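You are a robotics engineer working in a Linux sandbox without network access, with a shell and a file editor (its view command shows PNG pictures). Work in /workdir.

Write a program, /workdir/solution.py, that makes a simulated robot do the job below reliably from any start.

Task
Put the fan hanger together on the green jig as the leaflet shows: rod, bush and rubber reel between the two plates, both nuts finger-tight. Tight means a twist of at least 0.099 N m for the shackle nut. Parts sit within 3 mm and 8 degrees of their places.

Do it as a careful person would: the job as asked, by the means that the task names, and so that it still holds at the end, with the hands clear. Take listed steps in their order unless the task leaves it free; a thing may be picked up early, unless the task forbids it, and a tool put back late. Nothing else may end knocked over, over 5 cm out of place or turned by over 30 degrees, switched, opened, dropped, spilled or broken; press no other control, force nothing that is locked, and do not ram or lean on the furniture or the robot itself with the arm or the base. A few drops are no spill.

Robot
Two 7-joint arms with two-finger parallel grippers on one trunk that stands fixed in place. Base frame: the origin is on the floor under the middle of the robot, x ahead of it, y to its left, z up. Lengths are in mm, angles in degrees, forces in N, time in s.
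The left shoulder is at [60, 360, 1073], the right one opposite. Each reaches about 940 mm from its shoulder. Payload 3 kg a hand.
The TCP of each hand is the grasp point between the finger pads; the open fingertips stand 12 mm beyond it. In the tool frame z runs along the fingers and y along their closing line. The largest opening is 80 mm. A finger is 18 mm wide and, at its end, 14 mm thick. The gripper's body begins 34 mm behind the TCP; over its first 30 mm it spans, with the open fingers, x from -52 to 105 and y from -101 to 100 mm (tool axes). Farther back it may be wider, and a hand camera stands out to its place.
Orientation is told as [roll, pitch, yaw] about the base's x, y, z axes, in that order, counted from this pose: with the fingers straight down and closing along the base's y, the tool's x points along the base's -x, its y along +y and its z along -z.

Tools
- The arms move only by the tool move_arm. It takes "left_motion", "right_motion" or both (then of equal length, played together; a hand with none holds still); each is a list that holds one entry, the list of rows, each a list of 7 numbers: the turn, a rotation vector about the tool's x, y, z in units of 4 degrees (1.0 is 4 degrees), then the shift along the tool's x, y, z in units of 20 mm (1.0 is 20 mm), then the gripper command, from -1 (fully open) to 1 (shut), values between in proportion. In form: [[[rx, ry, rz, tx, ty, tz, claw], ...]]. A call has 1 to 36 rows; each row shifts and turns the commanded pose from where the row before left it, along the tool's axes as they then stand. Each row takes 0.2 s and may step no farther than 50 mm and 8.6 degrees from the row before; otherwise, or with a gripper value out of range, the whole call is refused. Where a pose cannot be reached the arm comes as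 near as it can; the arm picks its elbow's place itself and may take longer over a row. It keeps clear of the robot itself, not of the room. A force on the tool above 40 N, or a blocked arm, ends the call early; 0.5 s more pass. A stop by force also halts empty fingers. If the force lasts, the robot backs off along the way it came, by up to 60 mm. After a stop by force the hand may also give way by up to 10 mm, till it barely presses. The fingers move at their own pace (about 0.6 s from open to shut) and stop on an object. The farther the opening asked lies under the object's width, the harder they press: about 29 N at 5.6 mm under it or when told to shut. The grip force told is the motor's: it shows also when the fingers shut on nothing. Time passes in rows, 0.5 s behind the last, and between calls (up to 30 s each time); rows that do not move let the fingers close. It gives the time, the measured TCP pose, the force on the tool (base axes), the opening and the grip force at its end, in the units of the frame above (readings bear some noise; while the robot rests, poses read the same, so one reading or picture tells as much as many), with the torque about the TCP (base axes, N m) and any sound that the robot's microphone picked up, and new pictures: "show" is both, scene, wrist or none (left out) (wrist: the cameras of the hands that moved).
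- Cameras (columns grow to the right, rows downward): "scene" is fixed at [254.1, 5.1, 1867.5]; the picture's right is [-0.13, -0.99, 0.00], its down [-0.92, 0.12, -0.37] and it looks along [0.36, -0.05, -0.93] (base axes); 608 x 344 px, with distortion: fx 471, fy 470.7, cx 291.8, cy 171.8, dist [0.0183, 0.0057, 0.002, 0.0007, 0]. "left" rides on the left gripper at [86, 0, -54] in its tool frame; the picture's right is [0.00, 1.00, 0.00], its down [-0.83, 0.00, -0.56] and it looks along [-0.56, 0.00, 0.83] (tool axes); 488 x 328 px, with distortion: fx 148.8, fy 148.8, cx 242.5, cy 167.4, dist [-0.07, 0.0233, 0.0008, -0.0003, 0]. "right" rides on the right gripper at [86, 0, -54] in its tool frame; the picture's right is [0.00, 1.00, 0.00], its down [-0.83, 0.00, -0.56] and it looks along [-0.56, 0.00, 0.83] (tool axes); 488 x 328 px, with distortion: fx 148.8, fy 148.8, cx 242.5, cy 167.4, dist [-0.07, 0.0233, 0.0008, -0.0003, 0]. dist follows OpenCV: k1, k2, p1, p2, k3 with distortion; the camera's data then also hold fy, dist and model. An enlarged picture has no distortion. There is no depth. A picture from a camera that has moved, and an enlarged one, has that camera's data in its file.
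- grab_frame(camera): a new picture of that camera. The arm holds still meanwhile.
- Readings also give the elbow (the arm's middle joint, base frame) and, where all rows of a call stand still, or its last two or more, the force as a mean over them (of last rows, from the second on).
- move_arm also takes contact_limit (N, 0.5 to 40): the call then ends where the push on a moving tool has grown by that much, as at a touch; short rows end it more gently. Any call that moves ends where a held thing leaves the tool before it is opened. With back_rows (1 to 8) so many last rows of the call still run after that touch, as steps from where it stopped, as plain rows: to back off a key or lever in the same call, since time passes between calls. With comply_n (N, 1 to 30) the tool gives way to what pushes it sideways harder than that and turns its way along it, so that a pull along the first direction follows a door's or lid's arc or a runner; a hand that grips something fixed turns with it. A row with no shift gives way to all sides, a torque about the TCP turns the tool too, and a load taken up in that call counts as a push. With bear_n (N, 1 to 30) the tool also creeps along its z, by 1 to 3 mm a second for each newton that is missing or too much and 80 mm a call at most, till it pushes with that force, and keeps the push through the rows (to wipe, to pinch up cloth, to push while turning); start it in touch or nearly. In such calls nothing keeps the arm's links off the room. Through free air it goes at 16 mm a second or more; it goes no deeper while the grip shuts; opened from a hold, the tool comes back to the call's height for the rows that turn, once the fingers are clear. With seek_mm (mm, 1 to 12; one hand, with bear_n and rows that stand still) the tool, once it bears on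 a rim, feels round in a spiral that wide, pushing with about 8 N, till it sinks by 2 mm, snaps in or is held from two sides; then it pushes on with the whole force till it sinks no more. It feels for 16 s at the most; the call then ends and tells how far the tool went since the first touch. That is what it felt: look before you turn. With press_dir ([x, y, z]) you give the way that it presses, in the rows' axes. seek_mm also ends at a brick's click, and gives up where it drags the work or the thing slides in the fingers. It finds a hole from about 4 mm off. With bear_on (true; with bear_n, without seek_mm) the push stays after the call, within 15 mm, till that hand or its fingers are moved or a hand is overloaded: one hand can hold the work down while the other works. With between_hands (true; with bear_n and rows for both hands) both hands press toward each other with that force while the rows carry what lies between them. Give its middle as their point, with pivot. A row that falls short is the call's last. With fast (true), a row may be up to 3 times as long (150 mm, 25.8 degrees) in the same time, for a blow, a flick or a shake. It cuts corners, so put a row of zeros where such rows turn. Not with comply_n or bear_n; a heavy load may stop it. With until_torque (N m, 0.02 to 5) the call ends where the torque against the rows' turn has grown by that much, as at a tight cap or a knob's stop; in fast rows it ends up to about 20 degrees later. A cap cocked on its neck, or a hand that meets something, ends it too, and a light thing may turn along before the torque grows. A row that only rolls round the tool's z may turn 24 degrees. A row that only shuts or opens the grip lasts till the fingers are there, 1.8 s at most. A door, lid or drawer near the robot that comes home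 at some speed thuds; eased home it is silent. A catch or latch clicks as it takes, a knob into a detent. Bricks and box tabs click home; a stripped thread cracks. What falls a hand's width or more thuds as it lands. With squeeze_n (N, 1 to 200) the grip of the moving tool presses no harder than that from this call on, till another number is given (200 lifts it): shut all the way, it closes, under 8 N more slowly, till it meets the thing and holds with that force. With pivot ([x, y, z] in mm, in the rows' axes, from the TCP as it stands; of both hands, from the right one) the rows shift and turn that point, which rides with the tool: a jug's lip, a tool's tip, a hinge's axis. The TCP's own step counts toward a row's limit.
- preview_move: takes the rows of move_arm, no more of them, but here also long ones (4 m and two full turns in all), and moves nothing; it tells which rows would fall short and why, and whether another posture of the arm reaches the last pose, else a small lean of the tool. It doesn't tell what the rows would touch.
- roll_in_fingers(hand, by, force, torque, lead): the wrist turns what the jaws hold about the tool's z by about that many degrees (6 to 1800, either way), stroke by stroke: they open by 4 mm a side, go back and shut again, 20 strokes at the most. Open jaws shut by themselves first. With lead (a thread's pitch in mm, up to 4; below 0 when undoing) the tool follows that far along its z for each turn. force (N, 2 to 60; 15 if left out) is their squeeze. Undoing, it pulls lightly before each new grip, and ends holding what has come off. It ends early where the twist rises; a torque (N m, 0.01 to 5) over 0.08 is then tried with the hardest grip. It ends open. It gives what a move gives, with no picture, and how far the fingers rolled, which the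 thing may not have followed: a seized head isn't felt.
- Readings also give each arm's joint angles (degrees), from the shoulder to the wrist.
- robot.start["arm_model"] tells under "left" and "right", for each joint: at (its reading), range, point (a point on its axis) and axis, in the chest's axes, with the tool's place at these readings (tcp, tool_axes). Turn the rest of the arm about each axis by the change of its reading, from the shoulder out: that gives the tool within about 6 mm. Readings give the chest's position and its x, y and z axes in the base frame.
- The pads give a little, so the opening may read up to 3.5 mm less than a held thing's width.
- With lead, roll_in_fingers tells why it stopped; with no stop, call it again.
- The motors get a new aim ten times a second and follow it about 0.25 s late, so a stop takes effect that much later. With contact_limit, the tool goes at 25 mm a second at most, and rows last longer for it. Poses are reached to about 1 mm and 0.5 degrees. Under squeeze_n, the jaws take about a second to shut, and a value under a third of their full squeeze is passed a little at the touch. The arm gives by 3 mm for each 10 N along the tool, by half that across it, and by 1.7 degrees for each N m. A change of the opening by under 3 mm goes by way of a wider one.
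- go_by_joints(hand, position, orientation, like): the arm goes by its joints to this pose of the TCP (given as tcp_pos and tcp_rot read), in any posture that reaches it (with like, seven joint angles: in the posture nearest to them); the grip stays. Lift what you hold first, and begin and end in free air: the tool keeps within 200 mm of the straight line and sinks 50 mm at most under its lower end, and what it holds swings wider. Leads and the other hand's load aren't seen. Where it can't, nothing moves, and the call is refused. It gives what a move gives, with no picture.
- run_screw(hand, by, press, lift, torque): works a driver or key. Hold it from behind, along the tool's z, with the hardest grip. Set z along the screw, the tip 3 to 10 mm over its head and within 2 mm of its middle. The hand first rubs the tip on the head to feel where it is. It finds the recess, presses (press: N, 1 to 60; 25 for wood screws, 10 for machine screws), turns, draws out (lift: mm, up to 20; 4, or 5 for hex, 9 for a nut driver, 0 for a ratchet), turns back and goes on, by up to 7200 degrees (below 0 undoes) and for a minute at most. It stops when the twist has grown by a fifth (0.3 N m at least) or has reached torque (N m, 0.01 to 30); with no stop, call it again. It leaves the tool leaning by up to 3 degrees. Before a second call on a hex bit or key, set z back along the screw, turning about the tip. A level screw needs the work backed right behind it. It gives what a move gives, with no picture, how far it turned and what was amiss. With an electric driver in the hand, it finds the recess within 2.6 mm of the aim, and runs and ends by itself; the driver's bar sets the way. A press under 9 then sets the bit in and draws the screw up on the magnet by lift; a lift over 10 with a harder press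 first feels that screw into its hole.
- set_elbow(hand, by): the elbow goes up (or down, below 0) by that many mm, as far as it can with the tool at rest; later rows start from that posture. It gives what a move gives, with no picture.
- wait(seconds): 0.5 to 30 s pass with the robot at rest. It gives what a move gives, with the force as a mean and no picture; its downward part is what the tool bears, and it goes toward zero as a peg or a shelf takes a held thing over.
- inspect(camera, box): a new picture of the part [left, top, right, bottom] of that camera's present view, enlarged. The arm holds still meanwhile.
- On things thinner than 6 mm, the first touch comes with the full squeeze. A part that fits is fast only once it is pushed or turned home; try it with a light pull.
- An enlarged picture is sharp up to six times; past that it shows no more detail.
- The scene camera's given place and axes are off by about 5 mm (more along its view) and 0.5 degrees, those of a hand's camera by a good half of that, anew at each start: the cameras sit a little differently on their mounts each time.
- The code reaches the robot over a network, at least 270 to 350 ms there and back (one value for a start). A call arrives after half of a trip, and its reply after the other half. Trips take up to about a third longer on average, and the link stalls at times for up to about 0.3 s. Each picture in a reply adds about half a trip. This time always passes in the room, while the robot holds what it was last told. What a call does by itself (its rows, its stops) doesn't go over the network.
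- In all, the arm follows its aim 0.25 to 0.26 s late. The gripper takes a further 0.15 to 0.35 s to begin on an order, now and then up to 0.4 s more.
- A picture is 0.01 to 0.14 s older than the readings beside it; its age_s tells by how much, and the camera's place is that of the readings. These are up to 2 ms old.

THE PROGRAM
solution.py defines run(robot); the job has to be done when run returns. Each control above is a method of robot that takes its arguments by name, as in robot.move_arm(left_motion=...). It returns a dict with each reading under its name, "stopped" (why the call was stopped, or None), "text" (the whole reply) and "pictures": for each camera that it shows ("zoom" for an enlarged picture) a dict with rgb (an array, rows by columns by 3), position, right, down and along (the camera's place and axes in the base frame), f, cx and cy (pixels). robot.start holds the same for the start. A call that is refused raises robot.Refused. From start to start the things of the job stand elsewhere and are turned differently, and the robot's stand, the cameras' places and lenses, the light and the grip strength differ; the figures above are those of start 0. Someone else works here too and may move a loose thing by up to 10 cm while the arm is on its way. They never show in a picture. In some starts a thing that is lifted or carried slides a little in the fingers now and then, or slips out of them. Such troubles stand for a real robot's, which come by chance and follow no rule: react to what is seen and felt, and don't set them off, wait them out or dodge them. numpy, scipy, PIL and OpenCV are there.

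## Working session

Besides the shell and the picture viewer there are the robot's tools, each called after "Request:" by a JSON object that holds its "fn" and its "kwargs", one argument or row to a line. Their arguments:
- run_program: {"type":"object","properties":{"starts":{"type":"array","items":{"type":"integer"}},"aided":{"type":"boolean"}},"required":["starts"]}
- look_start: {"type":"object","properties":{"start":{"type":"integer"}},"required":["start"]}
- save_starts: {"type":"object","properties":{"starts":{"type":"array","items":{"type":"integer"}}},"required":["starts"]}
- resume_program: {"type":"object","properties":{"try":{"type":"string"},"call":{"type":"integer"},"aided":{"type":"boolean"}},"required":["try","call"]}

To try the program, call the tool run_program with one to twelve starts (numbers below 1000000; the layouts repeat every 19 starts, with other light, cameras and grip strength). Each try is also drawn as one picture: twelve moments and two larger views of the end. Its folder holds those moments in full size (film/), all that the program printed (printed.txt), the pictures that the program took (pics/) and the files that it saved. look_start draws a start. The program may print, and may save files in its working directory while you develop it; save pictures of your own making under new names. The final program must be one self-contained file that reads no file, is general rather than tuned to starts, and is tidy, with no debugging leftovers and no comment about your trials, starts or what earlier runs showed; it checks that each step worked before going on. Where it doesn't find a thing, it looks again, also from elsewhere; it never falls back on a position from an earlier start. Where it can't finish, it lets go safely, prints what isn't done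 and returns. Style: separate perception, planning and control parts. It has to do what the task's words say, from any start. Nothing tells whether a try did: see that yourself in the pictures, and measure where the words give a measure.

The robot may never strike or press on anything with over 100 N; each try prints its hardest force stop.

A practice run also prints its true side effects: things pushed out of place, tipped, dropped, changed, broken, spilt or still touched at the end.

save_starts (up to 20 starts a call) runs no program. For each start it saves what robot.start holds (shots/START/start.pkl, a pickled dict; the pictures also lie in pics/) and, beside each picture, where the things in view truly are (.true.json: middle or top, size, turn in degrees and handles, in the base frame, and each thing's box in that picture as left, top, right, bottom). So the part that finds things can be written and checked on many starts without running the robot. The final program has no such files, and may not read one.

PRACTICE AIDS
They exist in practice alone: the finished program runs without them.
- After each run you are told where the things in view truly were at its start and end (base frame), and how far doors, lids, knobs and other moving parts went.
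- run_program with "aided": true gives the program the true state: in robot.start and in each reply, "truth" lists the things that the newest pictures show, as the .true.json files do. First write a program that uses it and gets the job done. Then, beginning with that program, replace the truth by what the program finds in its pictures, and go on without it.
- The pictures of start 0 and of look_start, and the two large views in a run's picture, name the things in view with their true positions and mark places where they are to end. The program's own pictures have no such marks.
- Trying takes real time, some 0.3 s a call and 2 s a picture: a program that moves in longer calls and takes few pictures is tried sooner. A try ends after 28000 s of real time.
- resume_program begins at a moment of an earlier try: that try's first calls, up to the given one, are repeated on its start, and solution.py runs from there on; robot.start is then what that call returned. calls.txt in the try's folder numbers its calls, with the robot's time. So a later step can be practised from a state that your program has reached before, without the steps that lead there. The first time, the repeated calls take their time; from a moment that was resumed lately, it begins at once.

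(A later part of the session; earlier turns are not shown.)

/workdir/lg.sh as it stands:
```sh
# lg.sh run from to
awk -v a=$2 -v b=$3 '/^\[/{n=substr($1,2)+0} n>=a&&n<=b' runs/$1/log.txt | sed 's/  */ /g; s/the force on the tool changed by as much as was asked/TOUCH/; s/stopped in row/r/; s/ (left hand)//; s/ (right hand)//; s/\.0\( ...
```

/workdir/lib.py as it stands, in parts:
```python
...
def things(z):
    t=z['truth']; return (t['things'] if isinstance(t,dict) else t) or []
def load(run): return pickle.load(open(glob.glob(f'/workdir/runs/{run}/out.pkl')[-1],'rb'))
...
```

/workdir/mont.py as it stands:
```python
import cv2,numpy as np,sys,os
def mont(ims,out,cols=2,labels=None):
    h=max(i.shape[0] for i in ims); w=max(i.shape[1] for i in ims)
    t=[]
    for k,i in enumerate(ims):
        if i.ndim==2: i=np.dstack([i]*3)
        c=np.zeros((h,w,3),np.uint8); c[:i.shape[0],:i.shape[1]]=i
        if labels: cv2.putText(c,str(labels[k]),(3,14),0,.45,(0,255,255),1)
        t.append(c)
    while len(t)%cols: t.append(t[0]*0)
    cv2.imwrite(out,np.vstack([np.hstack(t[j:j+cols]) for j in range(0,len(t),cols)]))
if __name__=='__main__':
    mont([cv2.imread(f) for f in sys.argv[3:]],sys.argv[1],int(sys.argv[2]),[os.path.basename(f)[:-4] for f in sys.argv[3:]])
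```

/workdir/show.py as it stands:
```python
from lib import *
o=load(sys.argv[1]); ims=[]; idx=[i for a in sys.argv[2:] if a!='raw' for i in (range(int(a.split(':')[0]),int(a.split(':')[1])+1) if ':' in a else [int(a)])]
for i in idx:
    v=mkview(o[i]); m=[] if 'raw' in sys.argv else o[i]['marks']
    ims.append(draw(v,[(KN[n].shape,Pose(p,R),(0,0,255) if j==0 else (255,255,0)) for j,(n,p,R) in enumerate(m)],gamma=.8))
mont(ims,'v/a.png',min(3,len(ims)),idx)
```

Request:
{"fn": "run_program", "kwargs": {
  "starts": [1,3,4,5,6,8,10,11,12,13,15,18],
  "aided": true
}}

```text
start 1: the program ran to its end; ended at 736 s after 368 calls; force stops 0; side effects: none; picture: runs/018_start1/film.png
truly, at the start (base frame, mm): white down rod middle [459.0, -146.0, 826.0], turned -88.0 degrees; shackle bolt middle [445.0, 60.0, 822.0], turned -55.0 degrees; shackle plate middle [598.0, 215.0, 817.0], turned -119.0 degrees; shackle bolt middle [634.0, 109.0, 822.0], turned 127.0 degrees; shackle plate middle [559.0, 237.0, 817.0], turned -119.0 degrees; brass reel bush middle [528.0, -155.0, 810.0], turned -16.0 degrees; rubber hanger reel middle [632.0, -270.0, 810.0], turned 118.0 degrees; shackle nut middle [514.0, 96.0, 804.0], turned 118.0 degrees; shackle nut middle [494.0, 28.0, 804.0], turned -74.0 degrees; burnt stator middle [795.0, -215.0, 919.0], turned 90.0 degrees; scorched rotor ring middle [795.0, -215.0, 865.0], turned 110.0 degrees; scorched rotor ring middle [795.0, -215.0, 839.0], turned 100.0 degrees; spent capacitor middle [755.0, -70.0, 827.0], turned -130.0 degrees; scorched rotor ring middle [795.0, -215.0, 813.0], turned 90.0 degrees; wooden parts board middle [597.0, 216.0, 808.0], turned -119.0 degrees; spent capacitor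 middle [805.0, -90.0, 827.0], turned 160.0 degrees
truly, at the end (base frame, mm): white down rod middle [590.0, -104.0, 826.0], turned -90.0 degrees; shackle bolt middle [590.0, 50.0, 830.0], turned -97.0 degrees; shackle plate middle [591.0, 24.0, 814.0], turned -90.0 degrees; shackle bolt middle [590.0, -2.0, 830.0], turned 142.0 degrees; shackle plate middle [590.0, 24.0, 838.0], turned -90.0 degrees; brass reel bush middle [590.0, 50.0, 826.0], turned -71.0 degrees; rubber hanger reel middle [590.0, 50.0, 826.0], turned 61.0 degrees; shackle nut middle [590.0, -2.0, 844.0], turned -10.0 degrees; shackle nut middle [590.0, 50.0, 844.0], turned 166.0 degrees; hanger leaflet middle [644.0, -567.0, 933.0], turned -103.0 degrees
Trying again: the nut is not in the fingers
The hanger is together and both nuts are tight.

start 3: the program ran to its end; ended at 691 s after 347 calls; force stops 0; side effects: none; picture: runs/018_start3/film.png
truly, at the start (base frame, mm): white down rod middle [518.0, -54.0, 826.0], turned -112.0 degrees; shackle bolt middle [468.0, 283.0, 822.0], turned 126.0 degrees; shackle plate middle [621.0, 234.0, 817.0], turned -75.0 degrees; shackle bolt middle [745.0, 7.0, 822.0], turned 103.0 degrees; shackle plate middle [578.0, 223.0, 817.0], turned -75.0 degrees; brass reel bush middle [684.0, -233.0, 810.0], turned -120.0 degrees; rubber hanger reel middle [620.0, -222.0, 810.0], turned -116.0 degrees; shackle nut middle [525.0, 138.0, 804.0], turned 89.0 degrees; shackle nut middle [483.0, 113.0, 804.0], turned -173.0 degrees; wooden parts board middle [620.0, 234.0, 808.0], turned -75.0 degrees; burnt stator middle [845.0, -165.0, 919.0], turned 90.0 degrees; scorched rotor ring middle [845.0, -165.0, 865.0], turned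 110.0 degrees; scorched rotor ring middle [845.0, -165.0, 839.0], turned 100.0 degrees; wooden rod rest middle [518.0, -54.0, 812.0], turned -112.0 degrees; scorched rotor ring middle [845.0, -165.0, 813.0], turned 90.0 degrees; spent capacitor middle [805.0, -20.0, 827.0], turned -130.0 degrees
truly, at the end (base frame, mm): white down rod middle [640.0, -54.0, 827.0], turned -90.0 degrees; shackle bolt middle [640.0, 100.0, 830.0], turned 83.0 degrees; shackle plate middle [640.0, 74.0, 838.0], turned -90.0 degrees; shackle bolt middle [640.0, 48.0, 830.0], turned 22.0 degrees; shackle plate middle [640.0, 75.0, 814.0], turned -90.0 degrees; brass reel bush middle [640.0, 100.0, 826.0], turned -12.0 degrees; rubber hanger reel middle [640.0, 101.0, 826.0], turned -108.0 degrees; shackle nut middle [640.0, 48.0, 844.0], turned 66.0 degrees; shackle nut middle [640.0, 100.0, 844.0], turned 151.0 degrees; hanger leaflet middle [708.0, -514.0, 933.0], turned -104.0 degrees
The hanger is together and both nuts are tight.

start 4: the program ran to its end; ended at 919 s after 410 calls; force stops 0; side effects: none; picture: runs/018_start4/film.png
truly, at the start (base frame, mm): white down rod middle [651.0, -181.0, 826.0], turned -88.0 degrees; shackle bolt middle [872.0, 59.0, 822.0], turned -25.0 degrees; shackle plate middle [745.0, 175.0, 817.0], turned -122.0 degrees; shackle bolt middle [710.0, -73.0, 822.0], turned 5.0 degrees; shackle plate middle [707.0, 198.0, 817.0], turned -122.0 degrees; brass reel bush middle [812.0, -279.0, 810.0], turned 142.0 degrees; rubber hanger reel middle [714.0, -268.0, 810.0], turned -71.0 degrees; shackle nut middle [714.0, 46.0, 804.0], turned 110.0 degrees; shackle nut middle [636.0, -38.0, 804.0], turned -145.0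 degrees; wooden rod rest middle [651.0, -181.0, 812.0], turned -88.0 degrees; wooden parts board middle [744.0, 175.0, 808.0], turned -122.0 degrees
truly, at the end (base frame, mm): white down rod middle [790.0, -154.0, 826.0], turned 90.0 degrees; shackle bolt middle [790.0, -52.0, 830.0], turned -38.0 degrees; shackle plate middle [790.0, -26.0, 838.0], turned 91.0 degrees; shackle bolt middle [790.0, 0.0, 830.0], turned -38.0 degrees; shackle plate middle [790.0, -25.0, 814.0], turned -90.0 degrees; brass reel bush middle [790.0, 0.0, 826.0], turned 151.0 degrees; rubber hanger reel middle [790.0, 0.0, 826.0], turned -167.0 degrees; shackle nut middle [790.0, -52.0, 844.0], turned 178.0 degrees; shackle nut middle [790.0, 0.0, 844.0], turned 157.0 degrees
The hanger is together and both nuts are tight.

start 5: the program ran to its end; ended at 737 s after 368 calls; force stops 0; side effects: none; picture: runs/018_start5/film.png
truly, at the start (base frame, mm): white down rod middle [672.0, -53.0, 826.0], turned -77.0 degrees; shackle bolt middle [830.0, 3.0, 822.0], turned -165.0 degrees; shackle plate middle [760.0, 253.0, 817.0], turned -78.0 degrees; shackle bolt middle [795.0, 12.0, 827.0], turned -29.0 degrees; shackle plate middle [716.0, 244.0, 817.0], turned -78.0 degrees; brass reel bush middle [738.0, -103.0, 810.0], turned -32.0 degrees; rubber hanger reel middle [817.0, -206.0, 810.0], turned -97.0 degrees; shackle nut middle [730.0, 111.0, 804.0], turned 102.0 degrees; shackle nut middle [652.0, 86.0, 804.0], turned 69.0 degrees; wooden parts board middle [759.0, 253.0, 808.0], turned -78.0 degrees; wooden rod rest middle [672.0, -53.0, 812.0], turned -77.0 degrees
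truly, at the end (base frame, mm): white down rod middle [790.0, -54.0, 826.0], turned -90.0 degrees; shackle bolt middle [790.0, 100.0, 830.0], turned 142.0 degrees; shackle plate middle [790.0, 75.0, 838.0], turned -90.0 degrees; shackle bolt middle [790.0, 48.0, 830.0], turned -38.0 degrees; shackle plate middle [790.0, 75.0, 814.0], turned -90.0 degrees; brass reel bush middle [790.0, 100.0, 826.0], turned -112.0 degrees; rubber hanger reel middle [790.0, 101.0, 826.0], turned -25.0 degrees; shackle nut middle [790.0, 48.0, 844.0], turned 31.0 degrees; shackle nut middle [790.0, 100.0, 844.0], turned 71.0 degrees
The hanger is together and both nuts are tight.

start 6: the program ran to its end; ended at 541 s after 238 calls; force stops 0; side effects: none; picture: runs/018_start6/film.png
truly, at the start (base frame, mm): white down rod middle [616.0, -126.0, 826.0], turned -90.0 degrees; shackle bolt middle [580.0, 281.0, 822.0], turned -64.0 degrees; shackle plate middle [695.0, 170.0, 817.0], turned -100.0 degrees; shackle bolt middle [530.0, 235.0, 822.0], turned 35.0 degrees; shackle plate middle [650.0, 178.0, 817.0], turned -100.0 degrees; brass reel bush middle [537.0, -170.0, 810.0], turned 143.0 degrees; rubber hanger reel middle [745.0, -269.0, 810.0], turned 45.0 degrees; shackle nut middle [529.0, 77.0, 804.0], turned 81.0 degrees; shackle nut middle [591.0, 29.0, 804.0], turned -79.0 degrees; wooden rod rest middle [616.0, -126.0, 812.0], turned -90.0 degrees; hanger leaflet middle [758.0, -564.0, 933.0], turned -104.0 degrees; wooden parts board middle [693.0, 170.0, 808.0], turned -100.0 degrees; burnt stator middle [895.0, -215.0, 919.0], turned 90.0 degrees; scorched rotor ring middle [895.0, -215.0, 865.0], turned 110.0 degrees; scorched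 rotor ring middle [895.0, -215.0, 839.0], turned 100.0 degrees; scorched rotor ring middle [895.0, -215.0, 813.0], turned 90.0 degrees
truly, at the end (base frame, mm): white down rod middle [616.0, -126.0, 826.0], turned -90.0 degrees; shackle bolt middle [690.0, -2.0, 830.0], turned -89.0 degrees; shackle plate middle [690.0, 24.0, 814.0], turned -90.0 degrees; shackle bolt middle [690.0, 51.0, 830.0], turned -30.0 degrees; shackle plate middle [650.0, 178.0, 817.0], turned -100.0 degrees; brass reel bush middle [691.0, 51.0, 826.0], turned 134.0 degrees; rubber hanger reel middle [730.0, -49.0, 819.0], turned -82.0 degrees; shackle nut middle [529.0, 77.0, 804.0], turned 81.0 degrees; shackle nut middle [591.0, 29.0, 804.0], turned -79.0 degrees; hanger leaflet middle [758.0, -564.0, 933.0], turned -104.0 degrees
Trying again: the reel is not in the fingers
Trying again: no reel is to be seen within reach
Trying again: no reel is to be seen within reach
Giving up: no reel is to be seen within reach
Not done: reel not fitted, rod not fitted, upper plate not fitted, outer nut not fitted, inner nut not fitted, outer nut not tight, inner nut not tight

start 8: the program ran to its end; ended at 753 s after 367 calls; force stops 0; side effects: none; picture: runs/018_start8/film.png
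truly, at the start (base frame, mm): white down rod middle [654.0, -142.0, 826.0], turned -80.0 degrees; shackle bolt middle [786.0, 139.0, 822.0], turned 73.0 degrees; shackle plate middle [709.0, 293.0, 817.0], turned -113.0 degrees; shackle bolt middle [866.0, 19.0, 822.0], turned 93.0 degrees; shackle plate middle [667.0, 311.0, 817.0], turned -113.0 degrees; rubber hanger reel middle [846.0, -218.0, 810.0], turned -95.0 degrees; shackle nut middle [640.0, 150.0, 804.0], turned -56.0 degrees; wooden rod rest middle [654.0, -142.0, 812.0], turned -80.0 degrees; wooden parts board middle [707.0, 294.0, 808.0], turned -113.0 degrees
truly, at the end (base frame, mm): white down rod middle [790.0, -54.0, 827.0], turned 90.0 degrees; shackle bolt middle [791.0, 100.0, 830.0], turned 23.0 degrees; shackle plate middle [791.0, 74.0, 838.0], turned -91.0 degrees; shackle bolt middle [791.0, 48.0, 830.0], turned 142.0 degrees; shackle plate middle [791.0, 74.0, 815.0], turned -90.0 degrees; brass reel bush middle [791.0, 100.0, 827.0], turned -130.0 degrees; rubber hanger reel middle [791.0, 100.0, 827.0], turned -29.0 degrees; shackle nut middle [791.0, 48.0, 844.0], turned 104.0 degrees; shackle nut middle [791.0, 100.0, 844.0], turned -77.0 degrees
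Trying again: the bolt is not in the fingers
The hanger is together and both nuts are tight.

start 10: the program ran to its end; ended at 698 s after 349 calls; force stops 0; side effects: none; picture: runs/018_start10/film.png
truly, at the start (base frame, mm): white down rod middle [663.0, -99.0, 826.0], turned -87.0 degrees; shackle bolt middle [599.0, 7.0, 822.0], turned -19.0 degrees; shackle plate middle [686.0, 235.0, 817.0], turned -81.0 degrees; shackle bolt middle [747.0, -44.0, 827.0], turned -40.0 degrees; shackle plate middle [642.0, 228.0, 817.0], turned -81.0 degrees; brass reel bush middle [709.0, -266.0, 810.0], turned 3.0 degrees; rubber hanger reel middle [756.0, -288.0, 810.0], turned -103.0 degrees; shackle nut middle [722.0, 143.0, 804.0], turned 62.0 degrees; shackle nut middle [675.0, 130.0, 804.0], turned 59.0 degrees; wooden parts board middle [685.0, 235.0, 808.0], turned -81.0 degrees; wooden rod rest middle [663.0, -99.0, 812.0], turned -87.0 degrees; wound stator middle [948.0, 358.0, 879.0], turned 100.0 degrees; beige motor cover middle [953.0, 175.0, 817.0], turned 90.0 degrees; grey motor cover middle [948.0, 358.0, 818.0], turned 90.0 degrees; burnt stator middle [945.0, -215.0, 919.0], turned 90.0 degrees; scorched rotor ring middle [945.0, -215.0, 865.0], turned 110.0 degrees
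truly, at the end (base frame, mm): white down rod middle [740.0, -103.0, 826.0], turned 90.0 degrees; shackle bolt middle [740.0, 50.0, 830.0], turned -38.0 degrees; shackle plate middle [740.0, 25.0, 838.0], turned -90.0 degrees; shackle bolt middle [740.0, -2.0, 830.0], turned -38.0 degrees; shackle plate middle [740.0, 25.0, 814.0], turned -90.0 degrees; brass reel bush middle [740.0, 50.0, 826.0], turned 112.0 degrees; rubber hanger reel middle [740.0, 51.0, 826.0], turned -30.0 degrees; shackle nut middle [740.0, -2.0, 844.0], turned 17.0 degrees; shackle nut middle [740.0, 50.0, 844.0], turned 16.0 degrees; hanger leaflet middle [775.0, -566.0, 933.0], turned -103.0 degrees
The hanger is together and both nuts are tight.

start 11: the program ran to its end; ended at 754 s after 366 calls; force stops 0; side effects: none; picture: runs/018_start11/film.png
truly, at the start (base frame, mm): white down rod middle [690.0, -36.0, 826.0], turned -62.0 degrees; shackle bolt middle [828.0, 310.0, 822.0], turned 169.0 degrees; shackle plate middle [707.0, 295.0, 817.0], turned -90.0 degrees; shackle bolt middle [621.0, 178.0, 822.0], turned -37.0 degrees; shackle plate middle [662.0, 295.0, 817.0], turned -90.0 degrees; brass reel bush middle [667.0, -233.0, 810.0], turned -112.0 degrees; rubber hanger reel middle [660.0, -180.0, 810.0], turned -95.0 degrees; shackle nut middle [707.0, 171.0, 804.0], turned 61.0 degrees; shackle nut middle [763.0, 210.0, 804.0], turned 102.0 degrees; wooden parts board middle [705.0, 295.0, 808.0], turned -90.0 degrees; wooden rod rest middle [690.0, -36.0, 812.0], turned -62.0 degrees
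truly, at the end (base frame, mm): white down rod middle [790.0, -4.0, 826.0], turned -90.0 degrees; shackle bolt middle [790.0, 98.0, 830.0], turned 142.0 degrees; shackle plate middle [790.0, 124.0, 838.0], turned -90.0 degrees; shackle bolt middle [790.0, 150.0, 830.0], turned -98.0 degrees; shackle plate middle [791.0, 124.0, 814.0], turned -89.0 degrees; brass reel bush middle [790.0, 150.0, 826.0], turned -112.0 degrees; rubber hanger reel middle [790.0, 150.0, 826.0], turned -161.0 degrees; shackle nut middle [790.0, 150.0, 844.0], turned 124.0 degrees; shackle nut middle [790.0, 98.0, 844.0], turned 14.0 degrees
truly, parts that move: slate fan motor shaft turns from 0 (shut) to 360 (open) degrees: 0 at the start, 0 to 0 on the way, 0 at the end
Trying again: the nut is not where it was seen
The hanger is together and both nuts are tight.

start 12: the program ran to its end; ended at 744 s after 355 calls; force stops 0; side effects: none; picture: runs/018_start12/film.png
truly, at the start (base frame, mm): white down rod middle [660.0, -196.0, 826.0], turned -97.0 degrees; shackle bolt middle [596.0, -158.0, 822.0], turned -148.0 degrees; shackle plate middle [749.0, 202.0, 817.0], turned -73.0 degrees; shackle bolt middle [569.0, -7.0, 822.0], turned -146.0 degrees; shackle plate middle [707.0, 189.0, 817.0], turned -73.0 degrees; brass reel bush middle [611.0, -323.0, 810.0], turned 23.0 degrees; rubber hanger reel middle [757.0, -299.0, 810.0], turned 92.0 degrees; shackle nut middle [658.0, -30.0, 804.0], turned -144.0 degrees; wooden rod rest middle [660.0, -196.0, 812.0], turned -97.0 degrees; wooden parts board middle [748.0, 202.0, 808.0], turned -73.0 degrees; hanger leaflet middle [808.0, -615.0, 933.0], turned -104.0 degrees
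truly, at the end (base frame, mm): white down rod middle [740.0, -154.0, 827.0], turned 90.0 degrees; shackle bolt middle [740.0, 0.0, 830.0], turned -157.0 degrees; shackle plate middle [740.0, -26.0, 838.0], turned -89.0 degrees; shackle bolt middle [740.0, -52.0, 830.0], turned -158.0 degrees; shackle plate middle [741.0, -26.0, 815.0], turned -90.0 degrees; brass reel bush middle [740.0, 0.0, 826.0], turned 105.0 degrees; rubber hanger reel middle [740.0, 0.0, 826.0], turned 112.0 degrees; shackle nut middle [741.0, -52.0, 844.0], turned -13.0 degrees; shackle nut middle [741.0, 0.0, 844.0], turned 180.0 degrees
The hanger is together and both nuts are tight.

start 13: the program ran to its end; ended at 771 s after 379 calls; force stops 0; side effects: none; picture: runs/018_start13/film.png
truly, at the start (base frame, mm): white down rod middle [531.0, -54.0, 826.0], turned -92.0 degrees; shackle bolt middle [726.0, 258.0, 822.0], turned -96.0 degrees; shackle plate middle [575.0, 331.0, 817.0], turned -89.0 degrees; shackle bolt middle [640.0, 228.0, 822.0], turned -15.0 degrees; shackle plate middle [530.0, 331.0, 817.0], turned -89.0 degrees; brass reel bush middle [612.0, -173.0, 810.0], turned -84.0 degrees; rubber hanger reel middle [728.0, -171.0, 810.0], turned -90.0 degrees; shackle nut middle [663.0, 280.0, 804.0], turned 83.0 degrees; shackle nut middle [588.0, 138.0, 804.0], turned 65.0 degrees; wooden parts board middle [573.0, 331.0, 808.0], turned -89.0 degrees; wooden rod rest middle [531.0, -54.0, 812.0], turned -92.0 degrees; burnt stator middle [895.0, -115.0, 919.0], turned 90.0 degrees; wound stator middle [898.0, 458.0, 879.0], turned 100.0 degrees; hanger leaflet middle [758.0, -465.0, 933.0], turned -104.0 degrees; scorched rotor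 ring middle [895.0, -115.0, 865.0], turned 110.0 degrees
truly, at the end (base frame, mm): white down rod middle [690.0, -4.0, 826.0], turned -90.0 degrees; shackle bolt middle [690.0, 98.0, 830.0], turned -98.0 degrees; shackle plate middle [690.0, 124.0, 838.0], turned -90.0 degrees; shackle bolt middle [690.0, 150.0, 830.0], turned -37.0 degrees; shackle plate middle [690.0, 124.0, 814.0], turned -89.0 degrees; brass reel bush middle [690.0, 150.0, 826.0], turned -65.0 degrees; rubber hanger reel middle [690.0, 151.0, 826.0], turned 0.0 degrees; shackle nut middle [690.0, 98.0, 844.0], turned -49.0 degrees; shackle nut middle [690.0, 150.0, 844.0], turned -8.0 degrees; wooden parts board middle [573.0, 331.0, 808.0], turned -89.0 degrees; hanger leaflet middle [758.0, -465.0, 933.0], turned -104.0 degrees
The hanger is together and both nuts are tight.

start 15: the program ran to its end; ended at 701 s after 343 calls; force stops 0; side effects: none; picture: runs/018_start15/film.png
truly, at the start (base frame, mm): white down rod middle [558.0, -46.0, 826.0], turned -80.0 degrees; shackle bolt middle [565.0, 113.0, 822.0], turned 169.0 degrees; shackle plate middle [653.0, 249.0, 817.0], turned -94.0 degrees; shackle bolt middle [710.0, 103.0, 822.0], turned 38.0 degrees; shackle plate middle [609.0, 252.0, 817.0], turned -94.0 degrees; brass reel bush middle [629.0, -263.0, 810.0], turned 2.0 degrees; rubber hanger reel middle [696.0, -228.0, 810.0], turned -140.0 degrees; shackle nut middle [499.0, 58.0, 804.0], turned 1.0 degrees; shackle nut middle [474.0, 0.0, 804.0], turned 126.0 degrees; burnt stator middle [845.0, -165.0, 919.0], turned 90.0 degrees; wooden parts board middle [652.0, 249.0, 808.0], turned -94.0 degrees; wooden rod rest middle [558.0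, -46.0, 812.0], turned -80.0 degrees; scorched rotor ring middle [845.0, -165.0, 865.0], turned 110.0 degrees; scorched rotor ring middle [845.0, -165.0, 839.0], turned 100.0 degrees; spent capacitor middle [805.0, -20.0, 827.0], turned -130.0 degrees; scorched rotor ring middle [845.0, -165.0, 813.0], turned 90.0 degrees
truly, at the end (base frame, mm): white down rod middle [640.0, -54.0, 826.0], turned -90.0 degrees; shackle bolt middle [640.0, 100.0, 830.0], turned 143.0 degrees; shackle plate middle [640.0, 75.0, 814.0], turned -90.0 degrees; shackle bolt middle [640.0, 48.0, 830.0], turned 22.0 degrees; shackle plate middle [640.0, 74.0, 838.0], turned -91.0 degrees; brass reel bush middle [640.0, 100.0, 826.0], turned 100.0 degrees; rubber hanger reel middle [640.0, 100.0, 826.0], turned 180.0 degrees; shackle nut middle [640.0, 100.0, 844.0], turned -19.0 degrees; shackle nut middle [640.0, 48.0, 844.0], turned -14.0 degrees; hanger leaflet middle [708.0, -515.0, 933.0], turned -104.0 degrees
The hanger is together and both nuts are tight.

start 18: the program ran to its end; ended at 540 s after 270 calls; force stops 0; side effects: none; picture: runs/018_start18/film.png
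truly, at the start (base frame, mm): white down rod middle [513.0, 38.0, 826.0], turned -82.0 degrees; shackle bolt middle [550.0, 238.0, 822.0], turned -120.0 degrees; shackle plate middle [594.0, 339.0, 817.0], turned -101.0 degrees; shackle bolt middle [474.0, 317.0, 822.0], turned -101.0 degrees; shackle plate middle [550.0, 348.0, 817.0], turned -101.0 degrees; brass reel bush middle [487.0, -140.0, 810.0], turned -159.0 degrees; rubber hanger reel middle [684.0, -131.0, 810.0], turned -99.0 degrees; shackle nut middle [581.0, 178.0, 804.0], turned 124.0 degrees; shackle nut middle [508.0, 186.0, 804.0], turned -77.0 degrees; burnt stator middle [845.0, -65.0, 919.0], turned 90.0 degrees; scorched rotor ring middle [845.0, -65.0, 865.0], turned 110.0 degrees; scorched rotor ring middle [845.0, -65.0, 839.0], turned 100.0 degrees; spent capacitor middle [805.0, 80.0, 827.0], turned -130.0 degrees; scorched rotor ring middle [845.0, -65.0, 813.0], turned 90.0 degrees; spent capacitor middle [855.0, 60.0, 827.0], turned 160.0 degrees; wooden parts board middle [593.0, 339.0, 808.0], turned -101.0 degrees
truly, at the end (base frame, mm): white down rod middle [717.0, 73.0, 817.0], turned -70.0 degrees; shackle bolt middle [683.0, 169.0, 823.0], turned -117.0 degrees; shackle plate middle [659.0, 184.0, 815.0], turned -41.0 degrees; shackle bolt middle [643.0, 200.0, 833.0], turned -109.0 degrees; shackle plate middle [665.0, 186.0, 838.0], turned -36.0 degrees; brass reel bush middle [642.0, 200.0, 830.0], turned -91.0 degrees; rubber hanger reel middle [642.0, 200.0, 830.0], turned -128.0 degrees; shackle nut middle [581.0, 178.0, 804.0], turned 124.0 degrees; shackle nut middle [645.0, 200.0, 847.0], turned -79.0 degrees; hanger leaflet middle [708.0, -414.0, 933.0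], turned -104.0 degrees; wooden parts board middle [593.0, 339.0, 808.0], turned -101.0 degrees
Trying again: the outer nut is not seen on its bolt
Trying again: the outer nut is not seen on its bolt
Trying again: the outer nut is not seen on its bolt
Giving up: the outer nut is not seen on its bolt
Not done: inner nut not fitted, outer nut not tight, inner nut not tight
```

```bash
cd /workdir; sh lg.sh 018_start18 185 262 | cut -c1-170 | tail -75
```

```text
[185 394s p69] feel [508.7 186. 812.2] yaw -44 lean 0 err [0.1 0. 0. ] F [-0.1 -0.2 1.3] TOUCH
[186 395s p69] grip 0.0 12.5 32.2 jump [0. 0.1 0. ] F [0.6 -0.3 0.8]
[188 400s p69] hover [641.8 199.7 880.6] yaw -90 lean 0 o 12.5
[189 400s p70] held nut d [0.01 0.5 0.16] [-0.1 -0.8 2.56] [0.7] truth-est [-0.3 1.2 0.8] yaw -120.0 tilt 0
[190 400s p71] jig [640.23 147.61 800. ][-0. -0. -90.1]
[190 400s p71] fitted outer bolt [-52.47 0.16 7.29][ 0.1 -0.1 -179.6] d [-0.42 0.11 -0. ] [0.83] truth-est [-0.5 0.9 0.6] yaw -150.0 tilt 0
[191 404s p71] feel [640.1 200. 869.4] yaw -93 lean 1 err [0.1 0.1 -0.2] F [0.6 -0.4 -0.7] 
[192 405s p71] feel [640.3 200.4 866.2] yaw -93 lean 1 err [0.3 0.5 -0.4] F [0.9 -0.2 0. ] 
[193 407s p71] feel [639.5 199.7 859.6] yaw -93 lean 1 err [-0.5 -0.2 4.8] F [0.3 0.4 0.7] TOUCH
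[194 407s p72] held nut d [0. 0.41 0.01] [-0.2 -0.93 2.82] [0.7] truth-est [0. 1.1 0.9] yaw -123.0 tilt 0
[194 407s p72] let go, mouth [639.98 199.86 846.59]
[195 409s p72] grip 26.0 26.3 0.0 jump [0. 0. 0.] F [-0.2 -0.2 1.2]
[197 411s p73] fitted outer nut [-52.39 -0.18 46.6 ][-0. 0.1 177.3] d [0.08 -0.34 -0.3 ] [0.78] truth-est [-0.2 1. 0.9] yaw -123.0 tilt 0
[197 411s p73] TIGHTEN outer nut
[197 411s p73] strokes ('left', 0, np.float64(89.55022047494839), np.float64(-210.4497795250516))
[199 419s p74] jig [639.83 148.05 800. ][-0. -0. -90.1]
[200 419s p75] fitted outer nut [-52.73 -0.11 46.71][-0.1 0.1 177.2] d [-0.34 0.08 0.11] [0.82] truth-est [0.2 0.2 0.8] yaw -123.0 tilt 0
[201 421s p75] feel [640.2 201.1 861.4] yaw 87 lean -0 err [0.4 0.3 0.7] F [-0.3 0. 0.3] 
[202 423s p75] grip 0.0 12.6 32.3 jump [-0.1 -0.2 -0.9] F [0.2 0.4 -0.4]
[203 427s p75] mv 14 [639.6, 200.7, 859.6] [0.1, 0.4, 149.8] F [0.2, -1.9, 0.2] [-0.12, 0, -0.02] o 12.6 
[204 428s p75] grip 26.0 26.2 0.0 jump [0.1 0.4 -0.2] F [0.1 -0.6 0.7]
[206 431s p76] fitted outer nut [-52.35 0.41 45.77][ 0.1 0. -120.2] d [0.38 0.52 0.1 ] [0.77] truth-est [-0.4 -0.4 0.7] yaw -60.0 tilt 0
[207 433s p76] feel [640.3 200.7 859. ] yaw 29 lean -0 err [-0. 0.3 -0.8] F [-0.4 -0.5 0.6] 
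[208 434s p76] grip 0.0 12.3 31.6 jump [-0.1 0. 1.1] F [-0.3 0.3 0.8]
[209 438s p76] mv 11 [639.9, 200.5, 859.6] [0.2, -0.2, 148.6] F [-2.7, -0.4, 2.9] [-0.01, 0.15, -0.01] o 12.3 
[210 439s p76] grip 26.0 26.6 0.0 jump [0.3 0.5 -1.2] F [0.8 -0.4 -0.3]
[212 443s p77] fitted outer nut [-52.53 0.09 44.95][-0. -0.2 -0.8] d [-0.18 -0.32 0.01] [0.75] truth-est [-0. -0.6 0.6] yaw 59.0 tilt 0
[213 444s p77] feel [639.9 200.7 858.8] yaw 89 lean 0 err [-0.1 0.1 -0.1] F [0.1 0.2 0.8] 
[214 446s p77] grip 0.0 12.6 32.0 jump [-0.1 0. -0.2] F [0.1 -0.1 -0.1]
[215 450s p77] mv 14 [640, 200.1, 857.5] [-0.1, 0, 149.1] F [-0.4, 0.4, -0.4] [0, -0.01, 0] o 12.5 
[216 451s p77] grip 26.0 26.4 0.1 jump [0.1 0. 0. ] F [-0.2 0.4 -0.6]
[218 455s p78] fitted outer nut [-52.63 0.04 43.72][-0.2 -0.1 59.5] d [-0.11 -0.05 -0.18] [0.73] truth-est [0. -0.7 0.8] yaw 120.0 tilt 0
[219 456s p78] feel [640.2 201.2 858.2] yaw 89 lean 0 err [0.2 0.5 0.5] F [0.7 -0.1 -0.3] 
[220 458s p78] grip 0.0 12.6 31.8 jump [-0.8 -0.5 0.1] F [0.2 1. 0.8]
[221 462s p78] mv 14 [639.5, 200.7, 857] [0, 0.2, 149.5] F [2.1, 1.3, -0.8] [0.06, -0.12, 0.02] o 12.5 
[222 463s p78] grip 26.0 26.3 0.1 jump [-0.1 -0.1 0. ] F [-0.4 -0.2 -0.2]
[224 467s p79] fitted outer nut [-52.67 0.21 42.6 ][-0.2 0.2 119.7] d [-0.04 0.16 -0.08] [0.77] truth-est [-0.1 -0.7 0.9] yaw 180.0 tilt 0
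[225 470s p79] feel [640.2 201.2 856.1] yaw 29 lean -0 err [0.1 0.5 -0.5] F [-0.7 0.4 -0.1] 
[226 471s p79] grip 0.0 12.6 32.2 jump [-0.2 -0.5 0.1] F [-0.2 -0.8 0.3]
[227 474s p79] mv 11 [639.5, 200.3, 855.6] [-0.1, 0.2, 148.9] F [0.2, -2.9, 0.8] [-0.11, -0.02, -0.04] o 12.5 
[228 476s p79] grip 26.0 26.4 0.0 jump [0.3 0.9 0. ] F [-0.3 -0.8 0.1]
[230 479s p80] fitted outer nut [-52.59 -0.18 41.76][ 0.1 0.1 -120.5] d [0.08 -0.38 -0. ] [0.8] truth-est [0.2 -0.7 0.7] yaw -61.0 tilt 0
[231 481s p80] feel [639.7 200.8 855.3] yaw 89 lean 0 err [-0.1 0.2 -0.5] F [0.8 -0.6 -0.1] 
[232 482s p80] grip 0.0 12.6 31.8 jump [0. 0.3 0.1] F [-0.2 -0.5 0.7]
[233 486s p80] mv 14 [639.7, 200.5, 854.3] [0.1, 0, 149.1] F [-1.4, -1.7, 0] [-0.07, 0.09, -0.03] o 12.5 
[234 488s p80] grip 26.0 26.5 0.1 jump [-0.1 0.1 0. ] F [-0.3 -1. 0. ]
[236 491s p81] fitted outer nut [-52.64 0.16 40.76][0.1 -0.1 -60.5] d [-0.05 0.34 0.04] [0.8] truth-est [-0.1 -0.7 0.7] yaw -1.0 tilt 0
[237 493s p81] feel [640.4 200.3 855. ] yaw 89 lean -0 err [0.3 -0.4 0.2] F [-1. 0.7 0.4] 
[238 494s p81] grip 0.0 12.3 32.0 jump [-0.3 -0.2 -0.2] F [-0.1 0.2 0.5]
[239 498s p81] mv 14 [639.9, 200, 854.1] [-0.6, 0, 149.3] F [0.8, -1.8, 0.5] [-0.07, 0.04, 0] o 12.3 
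[240 500s p81] grip 26.0 26.3 0.0 jump [0. 0.1 0. ] F [1.2 -0.1 -0.8]
[242 503s p82] fitted outer nut [-52.62 -0.27 39.65][-0. -0.2 0.3] d [0.02 -0.44 -0.07] [0.77] truth-est [0.3 -0.7 0.9] yaw 60.0 tilt 0
[243 506s p82] feel [640. 199.8 853.4] yaw 30 lean -1 err [0.3 -0.9 -0.2] F [0. 0.2 0.3] 
[244 508s p82] grip 0.0 12.7 31.8 jump [-0.1 0.1 0. ] F [-0.2 0.4 -0.1]
[245 511s p82] mv 11 [639.8, 200.4, 852.8] [0, 0.3, -161.3] F [0.1, 1.6, 0.5] [-0.01, -0.01, -0.02] o 12.6 r 10: the torque grew by the amount asked
[246 512s p82] grip 26.0 26.4 0.1 jump [0. -0.1 0. ] F [0.1 0.9 -0.4]
[248 515s p83] fitted outer nut NONE [([581, 178, 804], 124, 0), ([645, 200, 847], -79, 9)]
[249 515s p84] fitted outer nut NONE [([581, 178, 804], 124, 0), ([645, 200, 847], -79, 9)]
[250 515s p85] fitted outer nut NONE [([581, 178, 804], 124, 0), ([645, 200, 847], -79, 9)]
[250 515s p85] SETBACK the outer nut is not seen on its bolt
[251 518s p85] SHORT left [640.2 199.3 872.8] yaw 79 lean 0 want [639.6 200.2 876.1] yaw 80 lean 0 202.07074155214423 140.0828555227373 [ 7.1 25. 8.6 116.1 -5.7 39.2 98.1
[251 518s p85] TIGHTEN outer nut
[251 518s p85] strokes ('left', 0, np.float64(89.58059758430922), np.float64(-210.4194024156908))
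[253 521s p86] jig [640.2 148.27 800. ][-0. -0. -90.1]
[254 521s p87] fitted outer nut NONE [([581, 178, 804], 124, 0), ([645, 200, 847], -79, 10)]
[255 521s p88] fitted outer nut NONE [([581, 178, 804], 124, 0), ([645, 200, 847], -79, 10)]
[256 521s p89] fitted outer nut NONE [([581, 178, 804], 124, 0), ([645, 200, 847], -79, 10)]
[256 521s p89] SETBACK the outer nut is not seen on its bolt
[257 524s p89] TIGHTEN outer nut
[257 524s p89] strokes ('left', 0, np.float64(89.60992680319161), np.float64(-210.39007319680837))
[259 526s p90] jig [639.87 148.23 800. ][-0. -0. -90.1]
[260 526s p91] fitted outer nut NONE [([581, 178, 804], 124, 0), ([645, 200, 847], -79, 10)]
[261 526s p92] fitted outer nut NONE [([581, 178, 804], 124, 0), ([645, 200, 847], -79, 10)]
[262 526s p93] fitted outer nut NONE [([581, 178, 804], 124, 0), ([645, 200, 847], -79, 10)]
[262 526s p93] SETBACK the outer nut is not seen on its bolt
```

View /workdir/runs/018_start18/film.png

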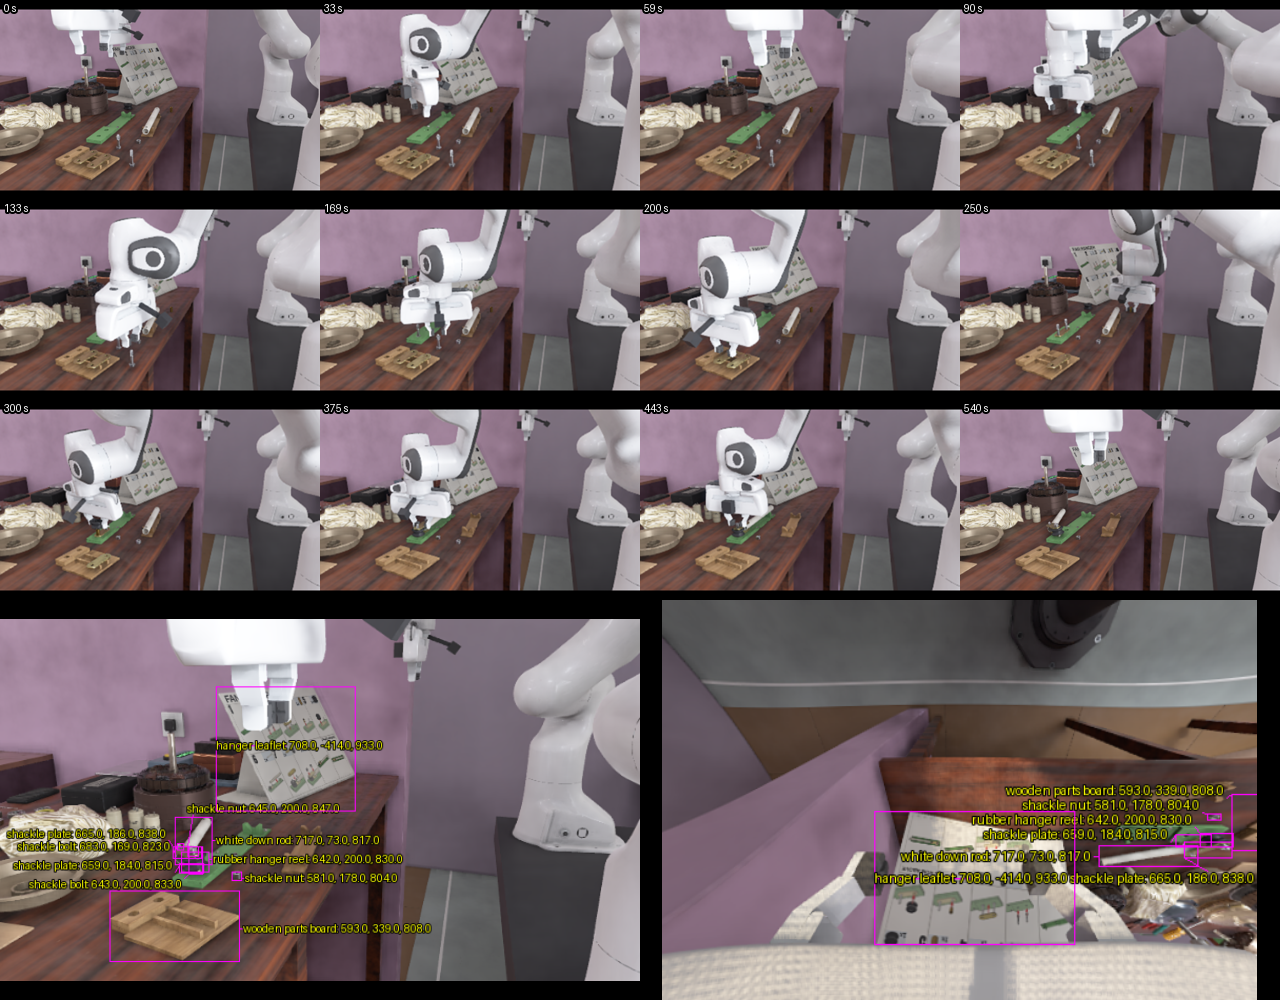

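```bash
cd /workdir && sed -n 243,252p runs/018_start18/calls.txt | cut -c1-400; python3 show.py 018_start18 81 82 83 86 raw; python3 -c "
from lib import *
o=load('018_start18')
for i in (75,80,81,82,83,86):
    print(i,o[i]['tcp'][0],[(x['name'].split()[-1],x['centre'],x['yaw'],x['tilt']) for x in things(o[i]) if x['name'].split()[-1] in KN])
"
```

```text
243 506.2 s move_arm
244 507.7 s move_arm
245 510.7 s move_arm
246 511.9 s move_arm
247 514.9 s move_arm
248 515.3 s inspect
249 515.9 s inspect
250 516.5 s inspect
251 518.4 s move_arm
252 520.6 s move_arm
75 [639.  199.4 875.7] [('rod', [640.0, 47.0, 827.0], -90.0, 0), ('bolt', [640.0, 148.0, 830.0], -151.0, 0), ('plate', [640.0, 175.0, 814.0], -90.0, 0), ('bolt', [640.0, 201.0, 830.0], -150.0, 0), ('plate', [640.0, 175.0, 838.0], -90.0, 0), ('bush', [640.0, 200.0, 826.0], -140.0, 0), ('reel', [640.0, 200.0, 826.0], -179.0, 0), ('nut', [581.0, 178.0, 804.0], 124.0, 0), ('nut', [640.0, 201.0, 852.0], -123.0, 0)]
80 [639.7 200.7 855.4] [('rod', [640.0, 47.0, 827.0], -90.0, 0), ('bolt', [640.0, 148.0, 830.0], -151.0, 0), ('plate', [640.0, 175.0, 814.0], -90.0, 0), ('bolt', [640.0, 200.0, 830.0], -158.0, 0), ('plate', [640.0, 175.0, 838.0], -89.0, 0), ('bush', [640.0, 201.0, 826.0], -140.0, 0), ('reel', [639.0, 200.0, 826.0], -178.0, 0), ('nut', [581.0, 178.0, 804.0], 124.0, 0), ('nut', [640.0, 200.0, 847.0], -61.0, 0)]
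81 [639.7 201.  853.5] [('rod', [640.0, 47.0, 827.0], -90.0, 0), ('bolt', [640.0, 148.0, 830.0], -151.0, 0), ('plate', [640.0, 175.0, 814.0], -90.0, 0), ('bolt', [640.0, 200.0, 830.0], -158.0, 0), ('plate', [640.0, 175.0, 838.0], -89.0, 0), ('bush', [640.0, 201.0, 826.0], -140.0, 0), ('reel', [639.0, 200.0, 826.0], -178.0, 0), ('nut', [581.0, 178.0, 804.0], 124.0, 0), ('nut', [640.0, 200.0, 846.0], -1.0, 0)]
82 [640.6 200.7 854.1] [('rod', [640.0, 47.0, 827.0], -90.0, 1), ('bolt', [640.0, 148.0, 830.0], -151.0, 0), ('plate', [640.0, 175.0, 814.0], -90.0, 0), ('bolt', [640.0, 200.0, 830.0], -157.0, 0), ('plate', [640.0, 175.0, 838.0], -89.0, 0), ('bush', [640.0, 200.0, 826.0], -140.0, 0), ('reel', [639.0, 200.0, 826.0], -178.0, 0), ('nut', [581.0, 178.0, 804.0], 124.0, 0), ('nut', [640.0, 200.0, 845.0], 60.0, 0)]
83 [639.6 200.2 855.6] [('rod', [717.0, 73.0, 817.0], -70.0, 22), ('bolt', [683.0, 168.0, 823.0], -117.0, 21), ('plate', [659.0, 184.0, 815.0], -42.0, 10), ('bolt', [643.0, 200.0, 833.0], -109.0, 10), ('plate', [665.0, 186.0, 838.0], -36.0, 9), ('bush', [642.0, 200.0, 830.0], -91.0, 9), ('reel', [642.0, 200.0, 830.0], -128.0, 9), ('nut', [581.0, 178.0, 804.0], 124.0, 0), ('nut', [645.0, 200.0, 847.0], -79.0, 9)]
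86 [639.5 200.6 876.2] [('rod', [717.0, 73.0, 817.0], -70.0, 22), ('bolt', [683.0, 169.0, 823.0], -117.0, 21), ('plate', [659.0, 184.0, 815.0], -41.0, 10), ('bolt', [643.0, 200.0, 833.0], -109.0, 10), ('plate', [665.0, 186.0, 838.0], -36.0, 10), ('bush', [642.0, 200.0, 830.0], -91.0, 10), ('reel', [642.0, 200.0, 830.0], -128.0, 10), ('nut', [581.0, 178.0, 804.0], 124.0, 0), ('nut', [645.0, 200.0, 847.0], -79.0, 10)]
```

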